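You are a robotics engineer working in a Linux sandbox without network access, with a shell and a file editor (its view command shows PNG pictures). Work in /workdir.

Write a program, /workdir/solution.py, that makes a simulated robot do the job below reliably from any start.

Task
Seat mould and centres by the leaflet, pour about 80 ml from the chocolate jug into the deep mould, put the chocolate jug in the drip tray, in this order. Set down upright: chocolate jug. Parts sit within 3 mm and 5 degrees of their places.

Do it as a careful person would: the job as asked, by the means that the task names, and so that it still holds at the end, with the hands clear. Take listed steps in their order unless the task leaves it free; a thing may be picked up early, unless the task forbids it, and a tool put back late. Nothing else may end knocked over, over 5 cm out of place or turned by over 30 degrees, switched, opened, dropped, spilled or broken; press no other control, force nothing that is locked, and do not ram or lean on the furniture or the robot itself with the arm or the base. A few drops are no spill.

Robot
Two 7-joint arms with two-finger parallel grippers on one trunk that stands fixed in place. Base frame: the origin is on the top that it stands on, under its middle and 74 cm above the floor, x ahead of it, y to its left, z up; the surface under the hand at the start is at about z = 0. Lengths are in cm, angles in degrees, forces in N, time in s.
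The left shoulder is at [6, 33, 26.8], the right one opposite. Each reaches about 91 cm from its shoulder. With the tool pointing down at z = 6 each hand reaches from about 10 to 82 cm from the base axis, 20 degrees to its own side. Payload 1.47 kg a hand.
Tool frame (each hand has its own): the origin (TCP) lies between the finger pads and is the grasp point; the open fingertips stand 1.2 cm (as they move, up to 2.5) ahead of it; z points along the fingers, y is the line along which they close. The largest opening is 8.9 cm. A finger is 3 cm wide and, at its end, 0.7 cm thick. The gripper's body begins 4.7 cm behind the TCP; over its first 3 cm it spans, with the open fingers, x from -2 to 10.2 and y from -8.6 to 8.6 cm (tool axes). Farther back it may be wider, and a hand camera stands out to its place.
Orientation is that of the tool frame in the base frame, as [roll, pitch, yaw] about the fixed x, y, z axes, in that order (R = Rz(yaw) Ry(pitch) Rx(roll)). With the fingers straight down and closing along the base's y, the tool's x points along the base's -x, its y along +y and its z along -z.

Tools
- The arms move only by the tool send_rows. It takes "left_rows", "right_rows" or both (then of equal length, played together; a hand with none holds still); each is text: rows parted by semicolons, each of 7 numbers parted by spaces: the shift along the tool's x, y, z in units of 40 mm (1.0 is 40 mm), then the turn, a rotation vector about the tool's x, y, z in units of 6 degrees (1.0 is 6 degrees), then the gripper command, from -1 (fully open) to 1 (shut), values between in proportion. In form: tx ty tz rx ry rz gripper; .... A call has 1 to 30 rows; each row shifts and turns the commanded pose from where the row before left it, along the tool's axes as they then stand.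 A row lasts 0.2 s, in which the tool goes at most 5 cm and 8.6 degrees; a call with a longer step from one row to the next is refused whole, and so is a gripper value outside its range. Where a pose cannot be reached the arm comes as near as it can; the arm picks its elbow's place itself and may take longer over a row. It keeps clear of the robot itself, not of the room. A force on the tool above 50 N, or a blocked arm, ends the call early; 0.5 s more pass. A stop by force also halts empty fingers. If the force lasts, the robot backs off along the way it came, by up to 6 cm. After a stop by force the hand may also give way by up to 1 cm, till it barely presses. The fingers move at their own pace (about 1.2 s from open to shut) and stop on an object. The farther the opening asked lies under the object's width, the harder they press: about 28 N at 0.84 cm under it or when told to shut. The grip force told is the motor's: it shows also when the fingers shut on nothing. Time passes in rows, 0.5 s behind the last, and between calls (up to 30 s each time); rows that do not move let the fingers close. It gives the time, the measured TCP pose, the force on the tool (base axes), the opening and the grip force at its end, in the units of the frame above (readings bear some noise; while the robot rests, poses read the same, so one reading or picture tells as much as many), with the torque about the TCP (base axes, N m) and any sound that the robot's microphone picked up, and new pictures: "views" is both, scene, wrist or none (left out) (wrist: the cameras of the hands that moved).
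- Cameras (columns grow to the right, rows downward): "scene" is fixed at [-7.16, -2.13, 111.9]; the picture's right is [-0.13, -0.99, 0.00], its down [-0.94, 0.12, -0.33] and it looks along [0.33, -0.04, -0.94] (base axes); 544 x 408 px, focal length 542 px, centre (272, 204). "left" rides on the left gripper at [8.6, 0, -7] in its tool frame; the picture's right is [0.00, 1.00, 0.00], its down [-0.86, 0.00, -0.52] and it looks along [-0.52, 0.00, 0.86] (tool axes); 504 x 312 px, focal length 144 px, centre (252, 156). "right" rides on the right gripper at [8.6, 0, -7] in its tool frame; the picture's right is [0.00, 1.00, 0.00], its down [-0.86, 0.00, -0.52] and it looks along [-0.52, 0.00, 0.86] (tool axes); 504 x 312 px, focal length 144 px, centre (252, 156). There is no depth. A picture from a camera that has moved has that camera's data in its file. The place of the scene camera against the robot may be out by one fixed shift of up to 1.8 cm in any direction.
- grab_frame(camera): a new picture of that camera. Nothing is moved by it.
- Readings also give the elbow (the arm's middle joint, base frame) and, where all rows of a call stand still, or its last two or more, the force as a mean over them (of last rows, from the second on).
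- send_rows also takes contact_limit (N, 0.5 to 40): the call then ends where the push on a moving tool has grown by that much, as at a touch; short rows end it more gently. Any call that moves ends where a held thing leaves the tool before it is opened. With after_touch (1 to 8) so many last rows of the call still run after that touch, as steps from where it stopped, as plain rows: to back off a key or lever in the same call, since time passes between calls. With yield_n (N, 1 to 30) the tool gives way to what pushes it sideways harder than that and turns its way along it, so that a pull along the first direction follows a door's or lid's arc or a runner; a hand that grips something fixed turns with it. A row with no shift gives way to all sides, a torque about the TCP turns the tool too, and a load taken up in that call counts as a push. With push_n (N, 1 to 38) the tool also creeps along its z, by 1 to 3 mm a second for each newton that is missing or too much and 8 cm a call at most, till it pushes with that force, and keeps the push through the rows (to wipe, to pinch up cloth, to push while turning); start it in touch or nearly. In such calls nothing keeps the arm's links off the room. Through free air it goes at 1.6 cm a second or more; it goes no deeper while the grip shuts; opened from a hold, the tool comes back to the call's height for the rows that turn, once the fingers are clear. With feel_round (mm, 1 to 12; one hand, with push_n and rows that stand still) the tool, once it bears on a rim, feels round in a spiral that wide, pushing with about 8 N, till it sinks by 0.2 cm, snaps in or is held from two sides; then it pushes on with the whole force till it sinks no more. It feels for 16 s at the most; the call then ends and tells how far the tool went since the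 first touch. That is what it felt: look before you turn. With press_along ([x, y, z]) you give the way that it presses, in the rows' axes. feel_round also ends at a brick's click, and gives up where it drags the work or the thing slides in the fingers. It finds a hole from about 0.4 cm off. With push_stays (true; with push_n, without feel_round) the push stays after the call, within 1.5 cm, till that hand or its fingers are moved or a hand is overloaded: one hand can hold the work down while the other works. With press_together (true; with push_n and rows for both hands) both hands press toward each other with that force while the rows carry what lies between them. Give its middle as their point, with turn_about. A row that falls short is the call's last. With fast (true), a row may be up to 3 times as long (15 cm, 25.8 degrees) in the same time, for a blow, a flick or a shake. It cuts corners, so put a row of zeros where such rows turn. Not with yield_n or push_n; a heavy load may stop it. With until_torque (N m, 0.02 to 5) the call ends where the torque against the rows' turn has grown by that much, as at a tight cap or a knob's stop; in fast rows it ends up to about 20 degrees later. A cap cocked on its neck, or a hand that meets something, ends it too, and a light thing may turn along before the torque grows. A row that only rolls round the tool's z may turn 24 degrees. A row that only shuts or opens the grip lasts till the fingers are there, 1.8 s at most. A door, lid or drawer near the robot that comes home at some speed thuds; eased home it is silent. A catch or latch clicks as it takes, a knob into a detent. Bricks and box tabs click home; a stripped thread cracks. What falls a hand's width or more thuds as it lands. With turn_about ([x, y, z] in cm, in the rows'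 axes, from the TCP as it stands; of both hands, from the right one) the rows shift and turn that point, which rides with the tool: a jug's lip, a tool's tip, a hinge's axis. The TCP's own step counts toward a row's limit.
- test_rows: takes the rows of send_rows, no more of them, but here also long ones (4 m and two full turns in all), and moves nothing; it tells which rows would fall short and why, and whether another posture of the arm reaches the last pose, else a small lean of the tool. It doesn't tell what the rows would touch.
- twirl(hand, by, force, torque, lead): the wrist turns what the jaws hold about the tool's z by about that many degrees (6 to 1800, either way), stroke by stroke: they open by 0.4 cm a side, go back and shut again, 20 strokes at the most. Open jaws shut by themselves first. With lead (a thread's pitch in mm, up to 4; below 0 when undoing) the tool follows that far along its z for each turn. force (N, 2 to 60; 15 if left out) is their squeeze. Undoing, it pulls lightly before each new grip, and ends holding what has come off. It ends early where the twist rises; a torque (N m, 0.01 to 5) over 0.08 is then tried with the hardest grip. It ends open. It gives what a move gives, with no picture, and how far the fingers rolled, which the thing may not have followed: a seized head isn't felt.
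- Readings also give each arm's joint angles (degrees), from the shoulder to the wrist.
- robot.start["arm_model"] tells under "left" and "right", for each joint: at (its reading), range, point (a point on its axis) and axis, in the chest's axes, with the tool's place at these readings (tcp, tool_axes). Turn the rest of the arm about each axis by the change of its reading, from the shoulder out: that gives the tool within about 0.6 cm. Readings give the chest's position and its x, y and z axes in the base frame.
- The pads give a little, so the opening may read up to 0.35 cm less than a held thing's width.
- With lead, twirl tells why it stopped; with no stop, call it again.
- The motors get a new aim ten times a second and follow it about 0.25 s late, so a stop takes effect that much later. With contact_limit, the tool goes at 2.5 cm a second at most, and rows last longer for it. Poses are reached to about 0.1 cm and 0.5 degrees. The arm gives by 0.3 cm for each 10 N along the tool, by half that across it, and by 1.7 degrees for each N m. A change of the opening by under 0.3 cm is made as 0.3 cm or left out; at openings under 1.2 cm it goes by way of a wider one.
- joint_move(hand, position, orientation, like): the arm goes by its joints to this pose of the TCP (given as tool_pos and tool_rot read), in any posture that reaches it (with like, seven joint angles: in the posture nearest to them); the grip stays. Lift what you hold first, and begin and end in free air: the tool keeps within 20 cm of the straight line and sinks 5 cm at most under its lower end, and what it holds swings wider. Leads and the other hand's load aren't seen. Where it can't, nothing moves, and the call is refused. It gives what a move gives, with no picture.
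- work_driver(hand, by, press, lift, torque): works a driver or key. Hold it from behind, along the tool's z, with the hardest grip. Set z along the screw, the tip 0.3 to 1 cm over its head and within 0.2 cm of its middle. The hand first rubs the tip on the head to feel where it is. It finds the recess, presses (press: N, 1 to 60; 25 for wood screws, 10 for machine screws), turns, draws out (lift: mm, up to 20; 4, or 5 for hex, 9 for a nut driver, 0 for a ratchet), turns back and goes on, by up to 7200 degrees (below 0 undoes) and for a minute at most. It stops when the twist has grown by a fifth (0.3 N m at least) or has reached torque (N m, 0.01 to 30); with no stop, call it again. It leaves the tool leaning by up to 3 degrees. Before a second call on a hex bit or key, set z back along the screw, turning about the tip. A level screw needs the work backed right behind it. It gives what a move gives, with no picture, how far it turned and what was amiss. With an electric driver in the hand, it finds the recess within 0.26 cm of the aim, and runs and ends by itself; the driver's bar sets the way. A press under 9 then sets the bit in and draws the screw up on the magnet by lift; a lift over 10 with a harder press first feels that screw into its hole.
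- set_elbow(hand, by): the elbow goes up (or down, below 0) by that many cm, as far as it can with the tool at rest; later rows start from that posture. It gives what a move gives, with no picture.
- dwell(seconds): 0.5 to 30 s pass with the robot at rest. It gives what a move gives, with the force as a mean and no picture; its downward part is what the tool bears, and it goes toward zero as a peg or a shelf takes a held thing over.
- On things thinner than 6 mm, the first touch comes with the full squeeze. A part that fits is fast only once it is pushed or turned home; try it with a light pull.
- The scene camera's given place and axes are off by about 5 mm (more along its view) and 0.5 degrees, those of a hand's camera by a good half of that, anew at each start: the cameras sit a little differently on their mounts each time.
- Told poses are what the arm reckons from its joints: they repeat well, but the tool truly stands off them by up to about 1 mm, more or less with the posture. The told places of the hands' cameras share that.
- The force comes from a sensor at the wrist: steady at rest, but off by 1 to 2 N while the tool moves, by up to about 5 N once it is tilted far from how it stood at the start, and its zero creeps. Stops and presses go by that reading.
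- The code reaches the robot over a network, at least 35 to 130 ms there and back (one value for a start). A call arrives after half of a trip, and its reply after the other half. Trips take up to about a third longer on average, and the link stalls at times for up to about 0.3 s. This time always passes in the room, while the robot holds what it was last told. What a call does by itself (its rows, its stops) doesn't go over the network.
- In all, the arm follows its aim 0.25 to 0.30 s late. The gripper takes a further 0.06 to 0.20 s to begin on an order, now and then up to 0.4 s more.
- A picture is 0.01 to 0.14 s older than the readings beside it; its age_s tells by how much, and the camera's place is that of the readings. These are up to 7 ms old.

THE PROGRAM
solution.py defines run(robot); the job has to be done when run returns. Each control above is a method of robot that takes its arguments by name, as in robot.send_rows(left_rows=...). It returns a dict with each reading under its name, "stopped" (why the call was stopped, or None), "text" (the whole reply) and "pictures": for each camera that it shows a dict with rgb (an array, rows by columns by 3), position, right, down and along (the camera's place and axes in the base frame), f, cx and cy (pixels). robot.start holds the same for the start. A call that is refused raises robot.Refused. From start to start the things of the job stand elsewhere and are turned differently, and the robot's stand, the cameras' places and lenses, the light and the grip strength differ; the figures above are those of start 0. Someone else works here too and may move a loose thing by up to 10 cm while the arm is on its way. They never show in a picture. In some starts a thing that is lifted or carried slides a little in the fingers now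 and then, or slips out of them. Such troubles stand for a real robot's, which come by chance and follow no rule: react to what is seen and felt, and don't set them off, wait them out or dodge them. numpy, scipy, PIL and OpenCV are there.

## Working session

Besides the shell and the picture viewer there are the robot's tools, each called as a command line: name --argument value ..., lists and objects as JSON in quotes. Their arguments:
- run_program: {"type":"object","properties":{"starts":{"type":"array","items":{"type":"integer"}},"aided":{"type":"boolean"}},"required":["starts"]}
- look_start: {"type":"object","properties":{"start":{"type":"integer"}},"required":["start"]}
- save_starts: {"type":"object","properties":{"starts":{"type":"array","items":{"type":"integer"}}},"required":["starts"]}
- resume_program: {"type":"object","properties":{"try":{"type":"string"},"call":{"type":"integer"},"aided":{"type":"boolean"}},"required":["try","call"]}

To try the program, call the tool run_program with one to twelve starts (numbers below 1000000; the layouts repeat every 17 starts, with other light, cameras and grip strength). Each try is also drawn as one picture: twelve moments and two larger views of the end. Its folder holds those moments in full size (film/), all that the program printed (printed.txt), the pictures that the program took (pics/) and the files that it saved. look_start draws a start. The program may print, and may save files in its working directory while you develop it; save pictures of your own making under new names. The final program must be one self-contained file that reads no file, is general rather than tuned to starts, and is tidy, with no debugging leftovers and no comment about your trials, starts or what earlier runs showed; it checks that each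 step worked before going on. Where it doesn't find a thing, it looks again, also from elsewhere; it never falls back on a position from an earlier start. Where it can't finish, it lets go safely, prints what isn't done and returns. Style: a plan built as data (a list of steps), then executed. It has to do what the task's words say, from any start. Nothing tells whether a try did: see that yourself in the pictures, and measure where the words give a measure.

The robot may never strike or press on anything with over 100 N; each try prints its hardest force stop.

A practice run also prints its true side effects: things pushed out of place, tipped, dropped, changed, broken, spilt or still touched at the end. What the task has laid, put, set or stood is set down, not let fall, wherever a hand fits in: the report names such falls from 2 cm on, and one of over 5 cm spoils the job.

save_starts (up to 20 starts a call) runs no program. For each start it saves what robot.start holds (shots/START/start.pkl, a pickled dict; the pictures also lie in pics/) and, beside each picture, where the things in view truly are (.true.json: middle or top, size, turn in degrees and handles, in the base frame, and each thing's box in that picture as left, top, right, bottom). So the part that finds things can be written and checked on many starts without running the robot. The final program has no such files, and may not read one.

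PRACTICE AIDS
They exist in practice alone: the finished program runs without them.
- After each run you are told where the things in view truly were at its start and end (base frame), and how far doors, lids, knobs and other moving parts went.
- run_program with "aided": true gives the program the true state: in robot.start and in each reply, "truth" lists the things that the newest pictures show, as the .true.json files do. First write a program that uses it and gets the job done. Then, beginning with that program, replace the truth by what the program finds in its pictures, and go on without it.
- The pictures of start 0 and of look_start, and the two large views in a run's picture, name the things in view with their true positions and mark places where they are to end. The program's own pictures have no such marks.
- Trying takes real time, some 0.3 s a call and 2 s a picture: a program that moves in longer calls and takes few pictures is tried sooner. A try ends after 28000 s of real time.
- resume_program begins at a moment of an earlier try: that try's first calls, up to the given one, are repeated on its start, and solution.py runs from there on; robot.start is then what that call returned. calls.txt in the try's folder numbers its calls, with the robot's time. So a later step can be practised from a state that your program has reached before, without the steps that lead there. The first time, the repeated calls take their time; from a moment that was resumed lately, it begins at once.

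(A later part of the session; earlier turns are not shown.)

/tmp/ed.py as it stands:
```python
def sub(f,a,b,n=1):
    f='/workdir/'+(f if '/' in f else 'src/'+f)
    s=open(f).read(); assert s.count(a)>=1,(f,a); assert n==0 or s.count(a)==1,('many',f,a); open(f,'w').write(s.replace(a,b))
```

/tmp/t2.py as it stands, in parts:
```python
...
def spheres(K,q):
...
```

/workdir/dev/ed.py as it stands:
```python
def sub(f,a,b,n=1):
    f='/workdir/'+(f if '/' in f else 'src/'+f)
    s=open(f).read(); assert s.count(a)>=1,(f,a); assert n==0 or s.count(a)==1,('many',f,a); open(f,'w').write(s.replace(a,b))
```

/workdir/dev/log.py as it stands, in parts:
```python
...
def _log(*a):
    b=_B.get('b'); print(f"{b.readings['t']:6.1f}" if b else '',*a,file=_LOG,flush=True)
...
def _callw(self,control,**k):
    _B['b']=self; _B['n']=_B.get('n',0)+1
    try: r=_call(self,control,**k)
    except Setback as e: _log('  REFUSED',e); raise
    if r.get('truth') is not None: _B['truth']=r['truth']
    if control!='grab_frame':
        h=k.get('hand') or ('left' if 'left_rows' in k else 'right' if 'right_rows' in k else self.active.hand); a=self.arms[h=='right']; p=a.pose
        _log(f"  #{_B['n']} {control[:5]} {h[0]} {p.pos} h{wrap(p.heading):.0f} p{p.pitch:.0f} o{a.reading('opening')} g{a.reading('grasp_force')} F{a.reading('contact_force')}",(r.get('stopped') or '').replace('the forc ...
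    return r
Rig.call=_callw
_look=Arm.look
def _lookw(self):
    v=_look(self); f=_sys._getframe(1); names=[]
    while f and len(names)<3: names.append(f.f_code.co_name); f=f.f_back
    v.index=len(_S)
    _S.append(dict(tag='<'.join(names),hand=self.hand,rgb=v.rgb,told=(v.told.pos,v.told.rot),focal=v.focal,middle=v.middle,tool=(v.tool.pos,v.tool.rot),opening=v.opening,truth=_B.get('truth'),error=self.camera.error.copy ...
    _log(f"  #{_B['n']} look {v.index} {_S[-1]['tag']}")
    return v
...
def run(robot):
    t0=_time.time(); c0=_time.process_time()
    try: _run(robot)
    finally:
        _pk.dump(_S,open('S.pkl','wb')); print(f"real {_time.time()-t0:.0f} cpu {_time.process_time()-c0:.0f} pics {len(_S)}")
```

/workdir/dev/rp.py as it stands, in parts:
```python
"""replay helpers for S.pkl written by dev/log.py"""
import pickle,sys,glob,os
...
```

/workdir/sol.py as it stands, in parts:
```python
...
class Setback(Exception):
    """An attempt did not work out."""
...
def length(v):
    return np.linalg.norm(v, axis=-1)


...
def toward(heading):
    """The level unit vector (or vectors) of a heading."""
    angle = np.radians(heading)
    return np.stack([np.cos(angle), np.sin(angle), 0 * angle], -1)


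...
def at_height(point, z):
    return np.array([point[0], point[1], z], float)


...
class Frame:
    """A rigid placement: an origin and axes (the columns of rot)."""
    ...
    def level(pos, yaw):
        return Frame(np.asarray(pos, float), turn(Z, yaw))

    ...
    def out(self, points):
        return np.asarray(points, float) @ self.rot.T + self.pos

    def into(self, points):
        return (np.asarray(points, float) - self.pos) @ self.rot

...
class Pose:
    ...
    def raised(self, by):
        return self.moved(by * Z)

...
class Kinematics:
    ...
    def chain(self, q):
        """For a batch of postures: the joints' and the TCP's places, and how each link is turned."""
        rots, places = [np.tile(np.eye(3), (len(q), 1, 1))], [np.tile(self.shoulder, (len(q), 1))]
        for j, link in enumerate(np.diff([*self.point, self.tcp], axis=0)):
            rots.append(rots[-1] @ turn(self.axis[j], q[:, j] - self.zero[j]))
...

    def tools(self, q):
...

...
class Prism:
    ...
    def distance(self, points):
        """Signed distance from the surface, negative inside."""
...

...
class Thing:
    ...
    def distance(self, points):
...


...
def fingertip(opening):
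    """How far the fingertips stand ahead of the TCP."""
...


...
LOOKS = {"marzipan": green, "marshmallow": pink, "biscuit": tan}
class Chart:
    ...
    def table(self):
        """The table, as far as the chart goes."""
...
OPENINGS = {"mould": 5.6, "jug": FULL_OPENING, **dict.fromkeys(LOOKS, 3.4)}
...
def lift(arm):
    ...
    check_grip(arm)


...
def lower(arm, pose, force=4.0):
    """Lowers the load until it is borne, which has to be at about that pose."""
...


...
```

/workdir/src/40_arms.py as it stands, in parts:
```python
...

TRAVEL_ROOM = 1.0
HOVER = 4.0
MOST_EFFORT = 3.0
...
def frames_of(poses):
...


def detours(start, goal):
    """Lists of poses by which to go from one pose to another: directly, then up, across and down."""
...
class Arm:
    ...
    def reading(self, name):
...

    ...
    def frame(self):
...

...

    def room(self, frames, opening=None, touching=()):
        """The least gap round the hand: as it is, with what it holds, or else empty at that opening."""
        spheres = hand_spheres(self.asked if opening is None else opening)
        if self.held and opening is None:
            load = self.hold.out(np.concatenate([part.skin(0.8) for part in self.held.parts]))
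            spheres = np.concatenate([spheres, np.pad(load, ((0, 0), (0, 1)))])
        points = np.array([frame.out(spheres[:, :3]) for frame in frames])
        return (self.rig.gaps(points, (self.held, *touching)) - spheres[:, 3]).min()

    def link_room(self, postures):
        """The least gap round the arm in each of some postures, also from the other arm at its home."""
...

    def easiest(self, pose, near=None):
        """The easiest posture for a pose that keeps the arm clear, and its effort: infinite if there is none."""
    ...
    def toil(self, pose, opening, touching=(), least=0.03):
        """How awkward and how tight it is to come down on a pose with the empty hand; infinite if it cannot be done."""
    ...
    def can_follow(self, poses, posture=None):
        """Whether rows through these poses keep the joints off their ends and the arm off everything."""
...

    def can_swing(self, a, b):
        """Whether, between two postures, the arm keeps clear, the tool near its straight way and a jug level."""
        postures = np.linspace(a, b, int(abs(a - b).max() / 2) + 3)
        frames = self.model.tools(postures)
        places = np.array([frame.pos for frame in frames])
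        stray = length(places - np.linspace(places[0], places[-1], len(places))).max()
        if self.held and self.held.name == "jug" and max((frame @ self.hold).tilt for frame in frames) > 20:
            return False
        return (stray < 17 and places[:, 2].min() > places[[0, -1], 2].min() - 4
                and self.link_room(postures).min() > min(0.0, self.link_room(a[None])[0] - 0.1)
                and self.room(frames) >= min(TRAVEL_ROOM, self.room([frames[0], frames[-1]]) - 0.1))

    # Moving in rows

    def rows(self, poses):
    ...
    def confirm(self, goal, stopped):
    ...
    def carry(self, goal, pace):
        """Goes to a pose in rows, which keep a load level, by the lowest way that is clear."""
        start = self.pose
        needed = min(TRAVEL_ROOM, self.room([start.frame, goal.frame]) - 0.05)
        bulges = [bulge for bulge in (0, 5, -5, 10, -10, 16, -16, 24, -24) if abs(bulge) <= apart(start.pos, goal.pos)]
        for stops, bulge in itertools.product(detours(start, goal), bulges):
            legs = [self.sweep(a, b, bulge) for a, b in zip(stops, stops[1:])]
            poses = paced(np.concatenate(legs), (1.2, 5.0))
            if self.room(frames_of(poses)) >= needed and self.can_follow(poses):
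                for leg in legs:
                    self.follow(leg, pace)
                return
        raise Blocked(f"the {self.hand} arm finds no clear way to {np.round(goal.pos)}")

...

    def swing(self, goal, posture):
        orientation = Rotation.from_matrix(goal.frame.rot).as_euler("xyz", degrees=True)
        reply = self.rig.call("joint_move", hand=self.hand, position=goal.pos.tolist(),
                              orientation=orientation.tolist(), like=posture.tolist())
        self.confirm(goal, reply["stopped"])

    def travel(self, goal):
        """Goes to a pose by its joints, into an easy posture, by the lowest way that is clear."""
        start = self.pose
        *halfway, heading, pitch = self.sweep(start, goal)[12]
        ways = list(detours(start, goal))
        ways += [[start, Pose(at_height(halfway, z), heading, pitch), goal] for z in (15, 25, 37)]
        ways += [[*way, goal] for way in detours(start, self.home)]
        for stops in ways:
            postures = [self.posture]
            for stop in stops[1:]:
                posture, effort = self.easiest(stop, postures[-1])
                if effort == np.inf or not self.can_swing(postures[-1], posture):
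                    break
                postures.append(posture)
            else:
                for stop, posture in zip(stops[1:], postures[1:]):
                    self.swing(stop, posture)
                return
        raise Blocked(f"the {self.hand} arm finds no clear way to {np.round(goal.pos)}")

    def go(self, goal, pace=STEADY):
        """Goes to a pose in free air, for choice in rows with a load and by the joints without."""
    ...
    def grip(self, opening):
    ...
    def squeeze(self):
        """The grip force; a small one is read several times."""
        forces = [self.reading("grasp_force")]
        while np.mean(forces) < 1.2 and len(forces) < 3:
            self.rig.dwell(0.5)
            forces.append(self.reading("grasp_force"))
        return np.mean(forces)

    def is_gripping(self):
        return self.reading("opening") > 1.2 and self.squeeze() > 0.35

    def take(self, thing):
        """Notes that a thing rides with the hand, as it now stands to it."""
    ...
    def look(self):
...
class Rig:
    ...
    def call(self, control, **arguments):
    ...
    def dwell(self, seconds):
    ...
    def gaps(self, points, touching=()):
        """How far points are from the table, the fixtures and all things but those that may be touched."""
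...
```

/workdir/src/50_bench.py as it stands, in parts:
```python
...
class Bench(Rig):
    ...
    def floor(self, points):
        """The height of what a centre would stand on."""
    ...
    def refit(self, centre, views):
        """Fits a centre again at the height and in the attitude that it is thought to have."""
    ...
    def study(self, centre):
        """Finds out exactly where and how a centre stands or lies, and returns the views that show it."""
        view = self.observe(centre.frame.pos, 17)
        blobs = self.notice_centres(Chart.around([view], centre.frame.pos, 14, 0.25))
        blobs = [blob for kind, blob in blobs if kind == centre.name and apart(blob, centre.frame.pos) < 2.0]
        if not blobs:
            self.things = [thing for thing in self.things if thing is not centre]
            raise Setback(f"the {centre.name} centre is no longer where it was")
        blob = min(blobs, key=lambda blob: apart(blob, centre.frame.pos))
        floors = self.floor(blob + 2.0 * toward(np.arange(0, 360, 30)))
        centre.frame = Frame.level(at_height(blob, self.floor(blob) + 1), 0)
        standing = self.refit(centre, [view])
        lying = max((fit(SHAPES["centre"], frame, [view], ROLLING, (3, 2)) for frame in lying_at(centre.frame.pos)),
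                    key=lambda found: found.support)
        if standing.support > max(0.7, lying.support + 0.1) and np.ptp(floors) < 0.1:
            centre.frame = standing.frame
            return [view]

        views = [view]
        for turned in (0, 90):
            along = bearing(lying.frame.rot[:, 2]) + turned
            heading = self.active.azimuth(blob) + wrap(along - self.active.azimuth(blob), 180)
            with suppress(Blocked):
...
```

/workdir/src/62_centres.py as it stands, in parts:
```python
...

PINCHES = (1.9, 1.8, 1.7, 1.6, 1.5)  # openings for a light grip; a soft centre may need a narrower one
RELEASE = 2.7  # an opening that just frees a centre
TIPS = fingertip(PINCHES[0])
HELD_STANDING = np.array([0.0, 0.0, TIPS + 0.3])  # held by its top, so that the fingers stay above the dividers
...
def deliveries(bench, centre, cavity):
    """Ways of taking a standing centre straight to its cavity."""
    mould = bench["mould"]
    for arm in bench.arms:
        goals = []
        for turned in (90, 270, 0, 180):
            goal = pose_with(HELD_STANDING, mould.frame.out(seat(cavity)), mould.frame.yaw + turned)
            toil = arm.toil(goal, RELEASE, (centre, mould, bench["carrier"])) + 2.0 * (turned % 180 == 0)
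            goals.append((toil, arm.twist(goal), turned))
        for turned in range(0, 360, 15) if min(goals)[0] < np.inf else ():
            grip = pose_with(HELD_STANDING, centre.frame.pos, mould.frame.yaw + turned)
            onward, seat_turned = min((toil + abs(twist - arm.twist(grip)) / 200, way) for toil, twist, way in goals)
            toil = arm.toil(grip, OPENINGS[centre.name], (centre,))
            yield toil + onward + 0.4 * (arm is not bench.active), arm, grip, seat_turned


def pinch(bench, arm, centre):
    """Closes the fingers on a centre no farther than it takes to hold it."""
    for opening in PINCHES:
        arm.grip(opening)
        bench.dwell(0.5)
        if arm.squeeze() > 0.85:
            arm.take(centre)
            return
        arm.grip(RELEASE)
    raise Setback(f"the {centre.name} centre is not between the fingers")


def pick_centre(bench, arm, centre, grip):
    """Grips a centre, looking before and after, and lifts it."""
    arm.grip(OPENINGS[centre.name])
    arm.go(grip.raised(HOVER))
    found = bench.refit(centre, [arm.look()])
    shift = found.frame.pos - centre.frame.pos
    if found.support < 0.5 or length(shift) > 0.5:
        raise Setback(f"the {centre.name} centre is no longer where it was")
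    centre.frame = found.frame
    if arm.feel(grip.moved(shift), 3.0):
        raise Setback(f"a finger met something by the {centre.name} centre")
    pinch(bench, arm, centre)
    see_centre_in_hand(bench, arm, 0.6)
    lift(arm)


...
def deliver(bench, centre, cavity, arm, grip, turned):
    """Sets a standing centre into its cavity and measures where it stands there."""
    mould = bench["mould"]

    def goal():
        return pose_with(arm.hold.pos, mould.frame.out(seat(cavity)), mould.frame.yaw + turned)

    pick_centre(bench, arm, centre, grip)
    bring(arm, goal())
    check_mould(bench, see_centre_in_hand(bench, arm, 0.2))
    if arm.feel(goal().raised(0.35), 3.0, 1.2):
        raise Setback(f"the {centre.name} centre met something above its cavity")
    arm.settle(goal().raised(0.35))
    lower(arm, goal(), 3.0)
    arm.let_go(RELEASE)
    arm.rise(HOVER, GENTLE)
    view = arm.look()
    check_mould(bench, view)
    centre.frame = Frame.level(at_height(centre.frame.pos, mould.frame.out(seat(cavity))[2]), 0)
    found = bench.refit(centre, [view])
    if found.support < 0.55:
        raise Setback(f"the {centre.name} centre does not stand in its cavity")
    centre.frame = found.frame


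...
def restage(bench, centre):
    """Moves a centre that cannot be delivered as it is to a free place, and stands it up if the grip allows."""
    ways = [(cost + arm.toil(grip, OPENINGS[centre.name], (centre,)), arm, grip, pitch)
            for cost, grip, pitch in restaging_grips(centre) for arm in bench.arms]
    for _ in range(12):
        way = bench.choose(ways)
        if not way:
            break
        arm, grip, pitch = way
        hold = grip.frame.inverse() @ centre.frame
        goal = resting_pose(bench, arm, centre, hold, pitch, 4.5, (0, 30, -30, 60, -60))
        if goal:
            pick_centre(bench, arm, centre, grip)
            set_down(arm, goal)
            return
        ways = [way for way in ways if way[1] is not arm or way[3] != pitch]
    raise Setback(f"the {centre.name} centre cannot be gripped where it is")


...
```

```bash
cd /workdir && ./py - <<'E'
from ed import sub
A='40_arms.py'
sub(A,'''    def room(self, frames, opening=None, touching=()):
        """The least gap round the hand: as it is, with what it holds, or else empty at that opening."""''','''    def rooms(self, frames, opening=None, touching=()):
        """The gap round the hand at each frame: as it is, with what it holds, or else empty at that opening."""''')
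sub(A,'''        return (self.rig.gaps(points, (self.held, *touching)) - spheres[:, 3]).min()
''','''        return (self.rig.gaps(points, (self.held, *touching)) - spheres[:, 3]).min(1)

    def room(self, frames, opening=None, touching=()):
        return self.rooms(frames, opening, touching).min()

    def clears(self, frames):
        """Whether a way keeps a safe gap round the hand, as far as its ends allow; a load is kept lower."""
        rooms, places = self.rooms(frames), np.array([frame.pos for frame in frames])
        allowed = [rooms[end] - 0.1 + 0.2 * length(places - places[end]) for end in (0, -1)]
        return all(rooms >= np.min(allowed, 0).clip(max=TRAVEL_ROOM if self.held else WIDE_BERTH))
''')
sub(A,'TRAVEL_ROOM = 1.0\n','TRAVEL_ROOM, WIDE_BERTH = 1.0, 3.5\n')
sub(A,'''    def can_swing(self, a, b):
        """Whether, between two postures, the arm keeps clear, the tool near its straight way and a jug level."""
        postures = np.linspace(a, b, int(abs(a - b).max() / 2) + 3)
        frames = self.model.tools(postures)
        places = np.array([frame.pos for frame in frames])
        stray = length(places - np.linspace(places[0], places[-1], len(places))).max()
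        if self.held and self.held.name == "jug" and max((frame @ self.hold).tilt for frame in frames) > 20:
            return False
        return (stray < 17 and places[:, 2].min() > places[[0, -1], 2].min() - 4
                and self.link_room(postures).min() > min(0.0, self.link_room(a[None])[0] - 0.1)
                and self.room(frames) >= min(TRAVEL_ROOM, self.room([frames[0], frames[-1]]) - 0.1))
''','''    def can_swing(self, a, b):
        """Whether, between two postures, the arm and the hand keep clear and a jug stays level."""
        postures = np.linspace(a, b, int(abs(a - b).max() / 2) + 3)
        frames = self.model.tools(postures)
        if self.held and self.held.name == "jug" and max((frame @ self.hold).tilt for frame in frames) > 20:
            return False
        return self.link_room(postures).min() > min(0.0, self.link_room(a[None])[0] - 0.1) and self.clears(frames)

    def stray(self, a, b):
        """How far the tool leaves its straight way between two postures; sinking under it counts fourfold."""
        places = self.model.chain(np.linspace(a, b, 21))[0][:, 7]
        return max(length(places - np.linspace(places[0], places[-1], 21)).max(),
                   4 * (places[[0, -1], 2].min() - places[:, 2].min()))
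''')
sub(A,'''        needed = min(TRAVEL_ROOM, self.room([start.frame, goal.frame]) - 0.05)
''','')
sub(A,'if self.room(frames_of(poses)) >= needed and self.can_follow(poses):','if self.clears(frames_of([start, *poses])) and self.can_follow(poses):')
sub(A,'''    def swing(self, goal, posture):
        orientation = Rotation.from_matrix(goal.frame.rot).as_euler("xyz", degrees=True)
        reply = self.rig.call("joint_move", hand=self.hand, position=goal.pos.tolist(),
                              orientation=orientation.tolist(), like=posture.tolist())
        self.confirm(goal, reply["stopped"])
''','''    def swing(self, goal, posture):
        """Goes to a frame in a posture; a wide swing is made in halves."""
        if self.stray(self.posture, posture) > 16:
            halfway = (self.posture + posture) / 2
            self.swing(self.model.tools(halfway[None])[0], halfway)
            return self.swing(goal, posture)
        orientation = Rotation.from_matrix(goal.rot).as_euler("xyz", degrees=True)
        reply = self.rig.call("joint_move", hand=self.hand, position=goal.pos.tolist(),
                              orientation=orientation.tolist(), like=posture.tolist())
        self.confirm(goal, reply["stopped"])
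''')
sub(A,'''        for stops in ways:
            postures = [self.posture]
            for stop in stops[1:]:
                posture, effort = self.easiest(stop, postures[-1])
                if effort == np.inf or not self.can_swing(postures[-1], posture):
                    break
                postures.append(posture)
            else:
                for stop, posture in zip(stops[1:], postures[1:]):
                    self.swing(stop, posture)
                return
''','''        ways += [[*out, *back[1:]] for out in detours(start, self.home) for back in detours(self.home, goal)]
        for widest, stops in itertools.product((16, 40), ways):
            postures = [self.posture]
            for stop in stops[1:]:
                posture, effort = self.easiest(stop, postures[-1])
                if effort == np.inf or self.stray(postures[-1], posture) > widest:
                    break
                if not self.can_swing(postures[-1], posture):
                    break
                postures.append(posture)
            else:
                for stop, posture in zip(stops[1:], postures[1:]):
                    self.swing(stop.frame, posture)
                return
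''')
sub(A,'''        ways += [[*way, goal] for way in detours(start, self.home)]
''','')
sub(A,'''        while np.mean(forces) < 1.2 and len(forces) < 3:''','''        while np.mean(forces) < 1.0 - 0.2 * len(forces) and len(forces) < 4:''')
sub(A,'self.squeeze() > 0.35','self.squeeze() > 0.18')
C='62_centres.py'
sub(C,'''PINCHES = (1.9, 1.8, 1.7, 1.6, 1.5)  # openings for a light grip; a soft centre may need a narrower one
RELEASE = 2.7  # an opening that just frees a centre
TIPS = fingertip(PINCHES[0])''','''PINCHES = {"marshmallow": 1.97, "marzipan": 1.93, "biscuit": 1.92}  # openings that hold a centre and leave no dent
RELEASE = 2.7  # an opening that just frees a centre
TIPS = fingertip(2.0)''')
sub(C,'''    for opening in PINCHES:
        arm.grip(opening)
        bench.dwell(0.5)
        if arm.squeeze() > 0.85:''','''    for opening in np.arange(PINCHES[centre.name], 1.66, -0.05):
        arm.grip(opening)
        bench.dwell(0.5)
        if arm.squeeze() > 0.42:''')
sub(C,'toil = arm.toil(grip, OPENINGS[centre.name], (centre,))','toil = arm.toil(grip, RELEASE, (centre,))')
sub(C,'cost + arm.toil(grip, OPENINGS[centre.name], (centre,))','cost + arm.toil(grip, RELEASE, (centre,))')
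sub(C,'''    arm.grip(OPENINGS[centre.name])
    arm.go(grip.raised(HOVER))''','''    wide = OPENINGS[centre.name]
    arm.grip(wide if arm.room(frames_of([grip, grip.raised(1.5)]), wide, (centre,)) > 0.3 else RELEASE)
    arm.go(grip.raised(HOVER))''')
sub(C,'''    pinch(bench, arm, centre)
    see_centre_in_hand(bench, arm, 0.6)
    lift(arm)


def see_centre_in_hand(bench, arm, leeway):
    centre, view = arm.held, arm.look()
    found = bench.refit(centre, [view])
    if found.support < 0.25 or length(found.frame.pos - centre.frame.pos) > leeway:
        raise Setback(f"the {centre.name} centre has slid in the fingers")
    centre.frame = found.frame
    arm.take(centre)
    return view
''','''    see_centre_in_hand(bench, arm, centre)
    pinch(bench, arm, centre)
    lift(arm)


def see_centre_in_hand(bench, arm, centre):
    """Checks that a centre is between the fingers where it is thought to be, and returns the view."""
    view = arm.look()
    found = bench.refit(centre, [view])
    if found.support < 0.25 or abs((found.frame.pos - centre.frame.pos) @ arm.frame.rot[:, 0]) > 0.35:
        raise Setback(f"the {centre.name} centre is not where it should be between the fingers")
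    return view
''')
sub(C,'''            arm.take(centre)
            return
''','''            middle = arm.frame.out(arm.frame.into(centre.frame.pos) * (1, 0, 1))
            centre.frame = replace(centre.frame, pos=middle)
            arm.take(centre)
            return
''')
sub(C,'see_centre_in_hand(bench, arm, 0.2)','see_centre_in_hand(bench, arm, centre)')
B='50_bench.py'
sub(B,'''        floors = self.floor(blob + 2.0 * toward(np.arange(0, 360, 30)))
        centre.frame = Frame.level(at_height(blob, self.floor(blob) + 1), 0)
        standing = self.refit(centre, [view])
''','''        centre.frame = Frame.level(at_height(blob, self.floor(blob) + 1), 0)
        standing = self.refit(centre, [view])
        reach = 0.9 if self["mould"].distance(blob) < 2 else 2.0
        floors = self.floor(standing.frame.pos + reach * toward(np.arange(0, 360, 30)))
''')
L='dev/log.py'
sub(L,"o{a.reading('opening')}","q{a.posture.round().astype(int).tolist() if control=='joint_move' else ''} o{a.reading('opening')}")
sub(L,"    if r.get('truth') is not None: _B['truth']=r['truth']\n","""    if r.get('truth') is not None:
        old=_B.get('truth') or []; _B['truth']=r['truth']; P=lambda t:np.array(t.get('centre',t.get('top')))
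        for t in r['truth']:
            o=min([u for u in old if u['name']==t['name']],key=lambda u:length(P(u)-P(t)),default=None); h=[a.held for a in self.arms if a.held]
            if o and len(old)==len(r['truth']) and (length(P(o)-P(t))>0.45 or abs(o.get('tilt',0)-t.get('tilt',0))>6) and not (h and h[0].name in t['name'] and length(h[0].frame.pos-P(t))<(0.45 if h[0].name in LOOKS else 5.5)): _log('    TRUTH',t['name'],P(o),o.get('tilt'),'->',P(t),t.get('tilt'))
""")
sub(L,"things=[(t.name,t.frame.pos,t.frame.rot) for t in self.rig.things]))","things=[(t.name,t.frame.pos,t.frame.rot) for t in self.rig.things],walls=[(t.frame.pos,t.frame.rot) for t in self.rig.fixtures if t.name=='wall'],top=self.rig.table and (self.rig.table.frame.pos,self.rig.table.frame.rot,self.rig.table.parts[0].long,self.rig.table.parts[0].wide),q=self.posture))")
sub(L,"        _pk.dump(_S,","        _pk.dump({k:v for k,v in robot.start.items() if k!='pictures'},open('start.pkl','wb')); _pk.dump(_S,")
E
./build.sh dev/log.py
```

```text
(no output)
```

run_program --starts '[204,205,206]' --aided true

```text
start 204: the program ran to its end; ended at 768 s after 493 calls; force stops 0; side effects: none; picture: runs/026_start204/film.png
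truly, at the start (base frame, cm): steel carrier middle [20.7, -8.2, 0.7], turned 9.0 degrees; deep mould middle [46.6, -37.2, 3.0], turned -82.0 degrees; marshmallow centre middle [24.6, 34.8, 1.0], turned -32.0 degrees; biscuit centre middle [42.3, 38.3, 1.3], turned -122.0 degrees; marzipan centre middle [49.6, 38.6, 1.0], turned 179.0 degrees; biscuit centre middle [43.8, 28.7, 1.8], turned 21.0 degrees; marzipan centre middle [52.6, 26.8, 1.8], turned 75.0 degrees; marshmallow centre middle [35.1, 28.6, 1.0], turned -89.0 degrees; marshmallow centre middle [23.2, 10.4, 1.0], turned -125.0 degrees; marzipan centre middle [49.8, 22.5, 1.8], turned 76.0 degrees; biscuit centre middle [42.9, 23.7, 1.8], turned 46.0 degrees; marzipan centre middle [40.9, 2.8, 1.0], turned 42.0 degrees; biscuit centre middle [50.2, 9.4, 1.0], turned 78.0 degrees; marshmallow centre middle [18.5, 11.3, 1.0], turned -159.0 degrees; chocolate jug middle [26.2, -27.4, 4.3], turned -128.0 degrees; drip tray top [26.7, -43.1, 0.4], turned -73.0 degrees
truly, at the end (base frame, cm): steel carrier middle [20.7, -8.2, 0.7], turned 9.0 degrees; deep mould middle [20.7, -8.1, 1.5], turned 10.0 degrees; marshmallow centre middle [26.8, -3.4, 1.9], turned -48.0 degrees; biscuit centre middle [13.4, -5.8, 1.9], turned -128.0 degrees; marzipan centre middle [17.9, -5.0, 1.9], turned -4.0 degrees; biscuit centre middle [22.4, -4.1, 1.9], turned -39.0 degrees; marzipan centre middle [14.0, -9.4, 1.9], turned -1.0 degrees; marshmallow centre middle [18.4, -8.5, 1.9], turned 169.0 degrees; marshmallow centre middle [14.7, -12.7, 1.9], turned -157.0 degrees; marzipan centre middle [27.4, -7.0, 1.9], turned 30.0 degrees; biscuit centre middle [19.0, -12.0, 1.9], turned -14.0 degrees; marzipan centre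 middle [23.5, -11.3, 1.9], turned 12.0 degrees; biscuit centre middle [28.0, -10.5, 1.9], turned 27.0 degrees; marshmallow centre middle [23.0, -7.8, 1.9], turned -174.0 degrees; chocolate jug middle [23.2, -22.4, 4.3], turned 112.0 degrees; drip tray top [26.7, -43.1, 0.4], turned -73.0 degrees
seat a biscuit centre in row 1, place 1: the left arm did not get through: stopped in row 6 (left hand): the held thing left the tool; the commanded pose is now the measured one
seat a biscuit centre in row 1, place 1: the left arm did not get through: stopped in row 4 (left hand): the held thing left the tool; the commanded pose is now the measured one
seat a biscuit centre in row 1, place 1: the biscuit centre is no longer where it was
seat a biscuit centre in row 3, place 4: the biscuit is not in the left hand
seat a marzipan centre in row 3, place 3: the left arm did not get through: stopped in row 1 (left hand): the held thing left the tool; the commanded pose is now the measured one
pour 80 ml into the mould: no hand can look at [ 24. -24.   8.]
pour 80 ml into the mould: no hand can look at [ 24. -24.   8.]
pour 80 ml into the mould: no hand can look at [ 24. -24.   8.]
pour 80 ml into the mould: no hand can look at [ 24. -24.   8.]
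pour 80 ml into the mould: no hand can look at [ 24. -24.   8.]
pour 80 ml into the mould: no hand can look at [ 24. -24.   8.]
take the hands clear: the left arm finds no clear way to [48. 33. 37.]
take the hands clear: the left arm finds no clear way to [48. 33. 37.]
take the hands clear: the left arm finds no clear way to [48. 33. 37.]
take the hands clear: the left arm finds no clear way to [48. 33. 37.]
Not done: pour 80 ml into the mould; stand the jug in the drip tray; take the hands clear
real 579 cpu 76 pics 125

start 205: the program ran to its end; ended at 817 s after 458 calls; force stops 0; side effects: none; picture: runs/026_start205/film.png
truly, at the start (base frame, cm): steel carrier middle [27.9, -8.6, 0.7], turned 170.0 degrees; deep mould middle [48.8, -34.0, 3.0], turned -89.0 degrees; marshmallow centre middle [22.6, 33.9, 1.8], turned -74.0 degrees; biscuit centre middle [27.6, 35.3, 1.8], turned -74.0 degrees; marzipan centre middle [34.6, 43.0, 1.0], turned 10.0 degrees; biscuit centre middle [32.7, 31.0, 1.8], turned -95.0 degrees; marzipan centre middle [60.2, 20.2, 1.0], turned 32.0 degrees; marshmallow centre middle [24.1, 28.9, 1.8], turned -74.0 degrees; marshmallow centre middle [25.5, 23.9, 1.8], turned -74.0 degrees; marzipan centre middle [36.7, 27.7, 1.8], turned 47.0 degrees; biscuit centre middle [31.2, 21.6, 1.8], turned 42.0 degrees; marzipan centre middle [46.3, -1.0, 1.0], turned -177.0 degrees; biscuit centre middle [42.7, 10.5, 1.0], turned 117.0 degrees; marshmallow centre middle [26.2, 16.0, 1.8], turned 142.0 degrees; chocolate jug middle [35.2, -27.1, 4.3], turned -128.0 degrees; drip tray top [27.5, -47.9, 0.4], turned -114.0 degrees
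truly, at the end (base frame, cm): steel carrier middle [27.9, -8.6, 0.7], turned 170.0 degrees; deep mould middle [27.9, -8.5, 1.5], turned -10.0 degrees; marshmallow centre middle [35.2, -6.2, 1.9], turned -103.0 degrees; biscuit centre middle [21.8, -3.9, 1.9], turned -89.0 degrees; marzipan centre middle [26.3, -4.6, 1.9], turned 119.0 degrees; biscuit centre middle [30.8, -5.4, 1.9], turned -110.0 degrees; marzipan centre middle [21.1, -7.4, 1.9], turned -149.0 degrees; marshmallow centre middle [25.7, -8.2, 1.9], turned -89.0 degrees; marshmallow centre middle [30.3, -8.9, 1.9], turned -103.0 degrees; marzipan centre middle [34.6, -9.6, 1.9], turned 18.0 degrees; biscuit centre middle [25.0, -11.7, 1.9], turned 28.0 degrees; marzipan centre middle [29.5, -12.4, 1.9], turned -177.0 degrees; biscuit centre middle [34.1, -13.2, 1.9], turned 87.0 degrees; marshmallow centre middle [20.5, -10.9, 1.9], turned 112.0 degrees; chocolate jug middle [26.5, -48.6, 4.7], turned -125.0 degrees; drip tray top [27.5, -47.9, 0.4], turned -114.0 degrees
seat the mould on the carrier: the mould does not sit in the hand as it should
seat the mould on the carrier: the mould did not come to rest where it should
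seat the mould on the carrier: the mould does not sit in the hand as it should
seat a marzipan centre in row 3, place 3: the left arm did not get through: stopped in row 6 (left hand): the held thing left the tool; the commanded pose is now the measured one
pour 80 ml into the mould: the right arm finds no clear way to [ 36. -26.  13.]
poured about 86 ml
stand the jug in the drip tray: no hand can look at [ 27. -47.   8.]
stand the jug in the drip tray: no hand can look at [ 27. -47.   8.]
stand the jug in the drip tray: no hand can look at [ 27. -47.   8.]
stand the jug in the drip tray: no hand can look at [ 27. -47.   8.]
stand the jug in the drip tray: no hand can look at [ 27. -47.   8.]
stand the jug in the drip tray: no hand can look at [ 27. -47.   8.]
take the hands clear: the right arm finds no clear way to [ 48. -33.  37.]
take the hands clear: the right arm finds no clear way to [ 48. -33.  37.]
take the hands clear: the right arm finds no clear way to [ 48. -33.  37.]
take the hands clear: the right arm finds no clear way to [ 48. -33.  37.]
Not done: stand the jug in the drip tray; take the hands clear
real 767 cpu 62 pics 118

start 206: the program ran to its end; ended at 199 s after 122 calls; force stops 0; side effects: none; picture: runs/026_start206/film.png
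truly, at the start (base frame, cm): steel carrier middle [27.9, 4.9, 0.7], turned 144.0 degrees; deep mould middle [50.8, -27.2, 3.0], turned -107.0 degrees; marshmallow centre middle [29.2, 44.5, 1.0], turned 80.0 degrees; biscuit centre middle [40.4, 42.3, 1.8], turned -88.0 degrees; marzipan centre middle [48.3, 45.6, 1.8], turned 91.0 degrees; biscuit centre middle [40.5, 37.1, 1.8], turned -88.0 degrees; marzipan centre middle [54.4, 42.8, 1.0], turned 17.0 degrees; marshmallow centre middle [29.6, 35.8, 1.0], turned 91.0 degrees; marshmallow centre middle [34.6, 30.2, 1.8], turned 37.0 degrees; marzipan centre middle [51.7, 30.6, 1.0], turned -95.0 degrees; biscuit centre middle [40.7, 31.9, 1.8], turned -88.0 degrees; marzipan centre middle [50.8, 9.7, 1.0], turned -22.0 degrees; biscuit centre middle [43.1, 24.6, 1.8], turned 169.0 degrees; marshmallow centre middle [35.2, 24.2, 1.8], turned -171.0 degrees; chocolate jug middle [21.4, -17.0, 4.3], turned 179.0 degrees; drip tray top [29.9, -35.8, 0.4], turned -54.0 degrees
truly, at the end (base frame, cm): steel carrier middle [27.9, 4.9, 0.7], turned 144.0 degrees; deep mould middle [50.8, -27.2, 3.0], turned -107.0 degrees; marshmallow centre middle [29.2, 44.5, 1.0], turned 80.0 degrees; biscuit centre middle [40.4, 42.3, 1.8], turned -88.0 degrees; marzipan centre middle [48.3, 45.6, 1.8], turned 91.0 degrees; biscuit centre middle [40.5, 37.1, 1.8], turned -88.0 degrees; marzipan centre middle [54.4, 42.8, 1.0], turned 17.0 degrees; marshmallow centre middle [29.6, 35.8, 1.0], turned 91.0 degrees; marshmallow centre middle [34.6, 30.2, 1.8], turned 37.0 degrees; marzipan centre middle [51.7, 30.6, 1.0], turned -95.0 degrees; biscuit centre middle [40.7, 31.9, 1.8], turned -88.0 degrees; marzipan centre middle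 [50.8, 9.7, 1.0], turned -22.0 degrees; biscuit centre middle [43.1, 24.6, 1.8], turned 169.0 degrees; marshmallow centre middle [35.2, 24.2, 1.8], turned -171.0 degrees; chocolate jug middle [21.4, -17.0, 4.3], turned 179.0 degrees; drip tray top [29.9, -35.8, 0.4], turned -54.0 degrees
read the leaflet: the leaflet cannot be read
read the leaflet: the leaflet cannot be read
read the leaflet: the leaflet cannot be read
read the leaflet: the leaflet cannot be read
Not done: read the leaflet; seat the mould on the carrier; check that all centres are seated; pour 80 ml into the mould; stand the jug in the drip tray
real 131 cpu 17 pics 50
```

```bash
cd /workdir && ls && wc -l src/*.py && ls runs | tail -20
```

```text
__pycache__
build.sh
dev
pics
py
runs
shots
sol.py
solution.py
src
start0
   26 src/00_head.py
  236 src/10_geometry.py
  125 src/20_things.py
   78 src/30_views.py
  211 src/32_finding.py
  190 src/34_fitting.py
  385 src/40_arms.py
  247 src/50_bench.py
   68 src/55_handling.py
   79 src/60_mould.py
  211 src/62_centres.py
  191 src/64_jug.py
   57 src/90_plan.py
 2104 total
013_start212
013_start214
014_start209
015_start226
015_start229
016_start226
016_start229
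017_start204
018_start204
019_start204
020_start204
021_start204
021_start205
022_start204
023_start204
024_start204
025_start204
026_start204
026_start205
026_start206
```

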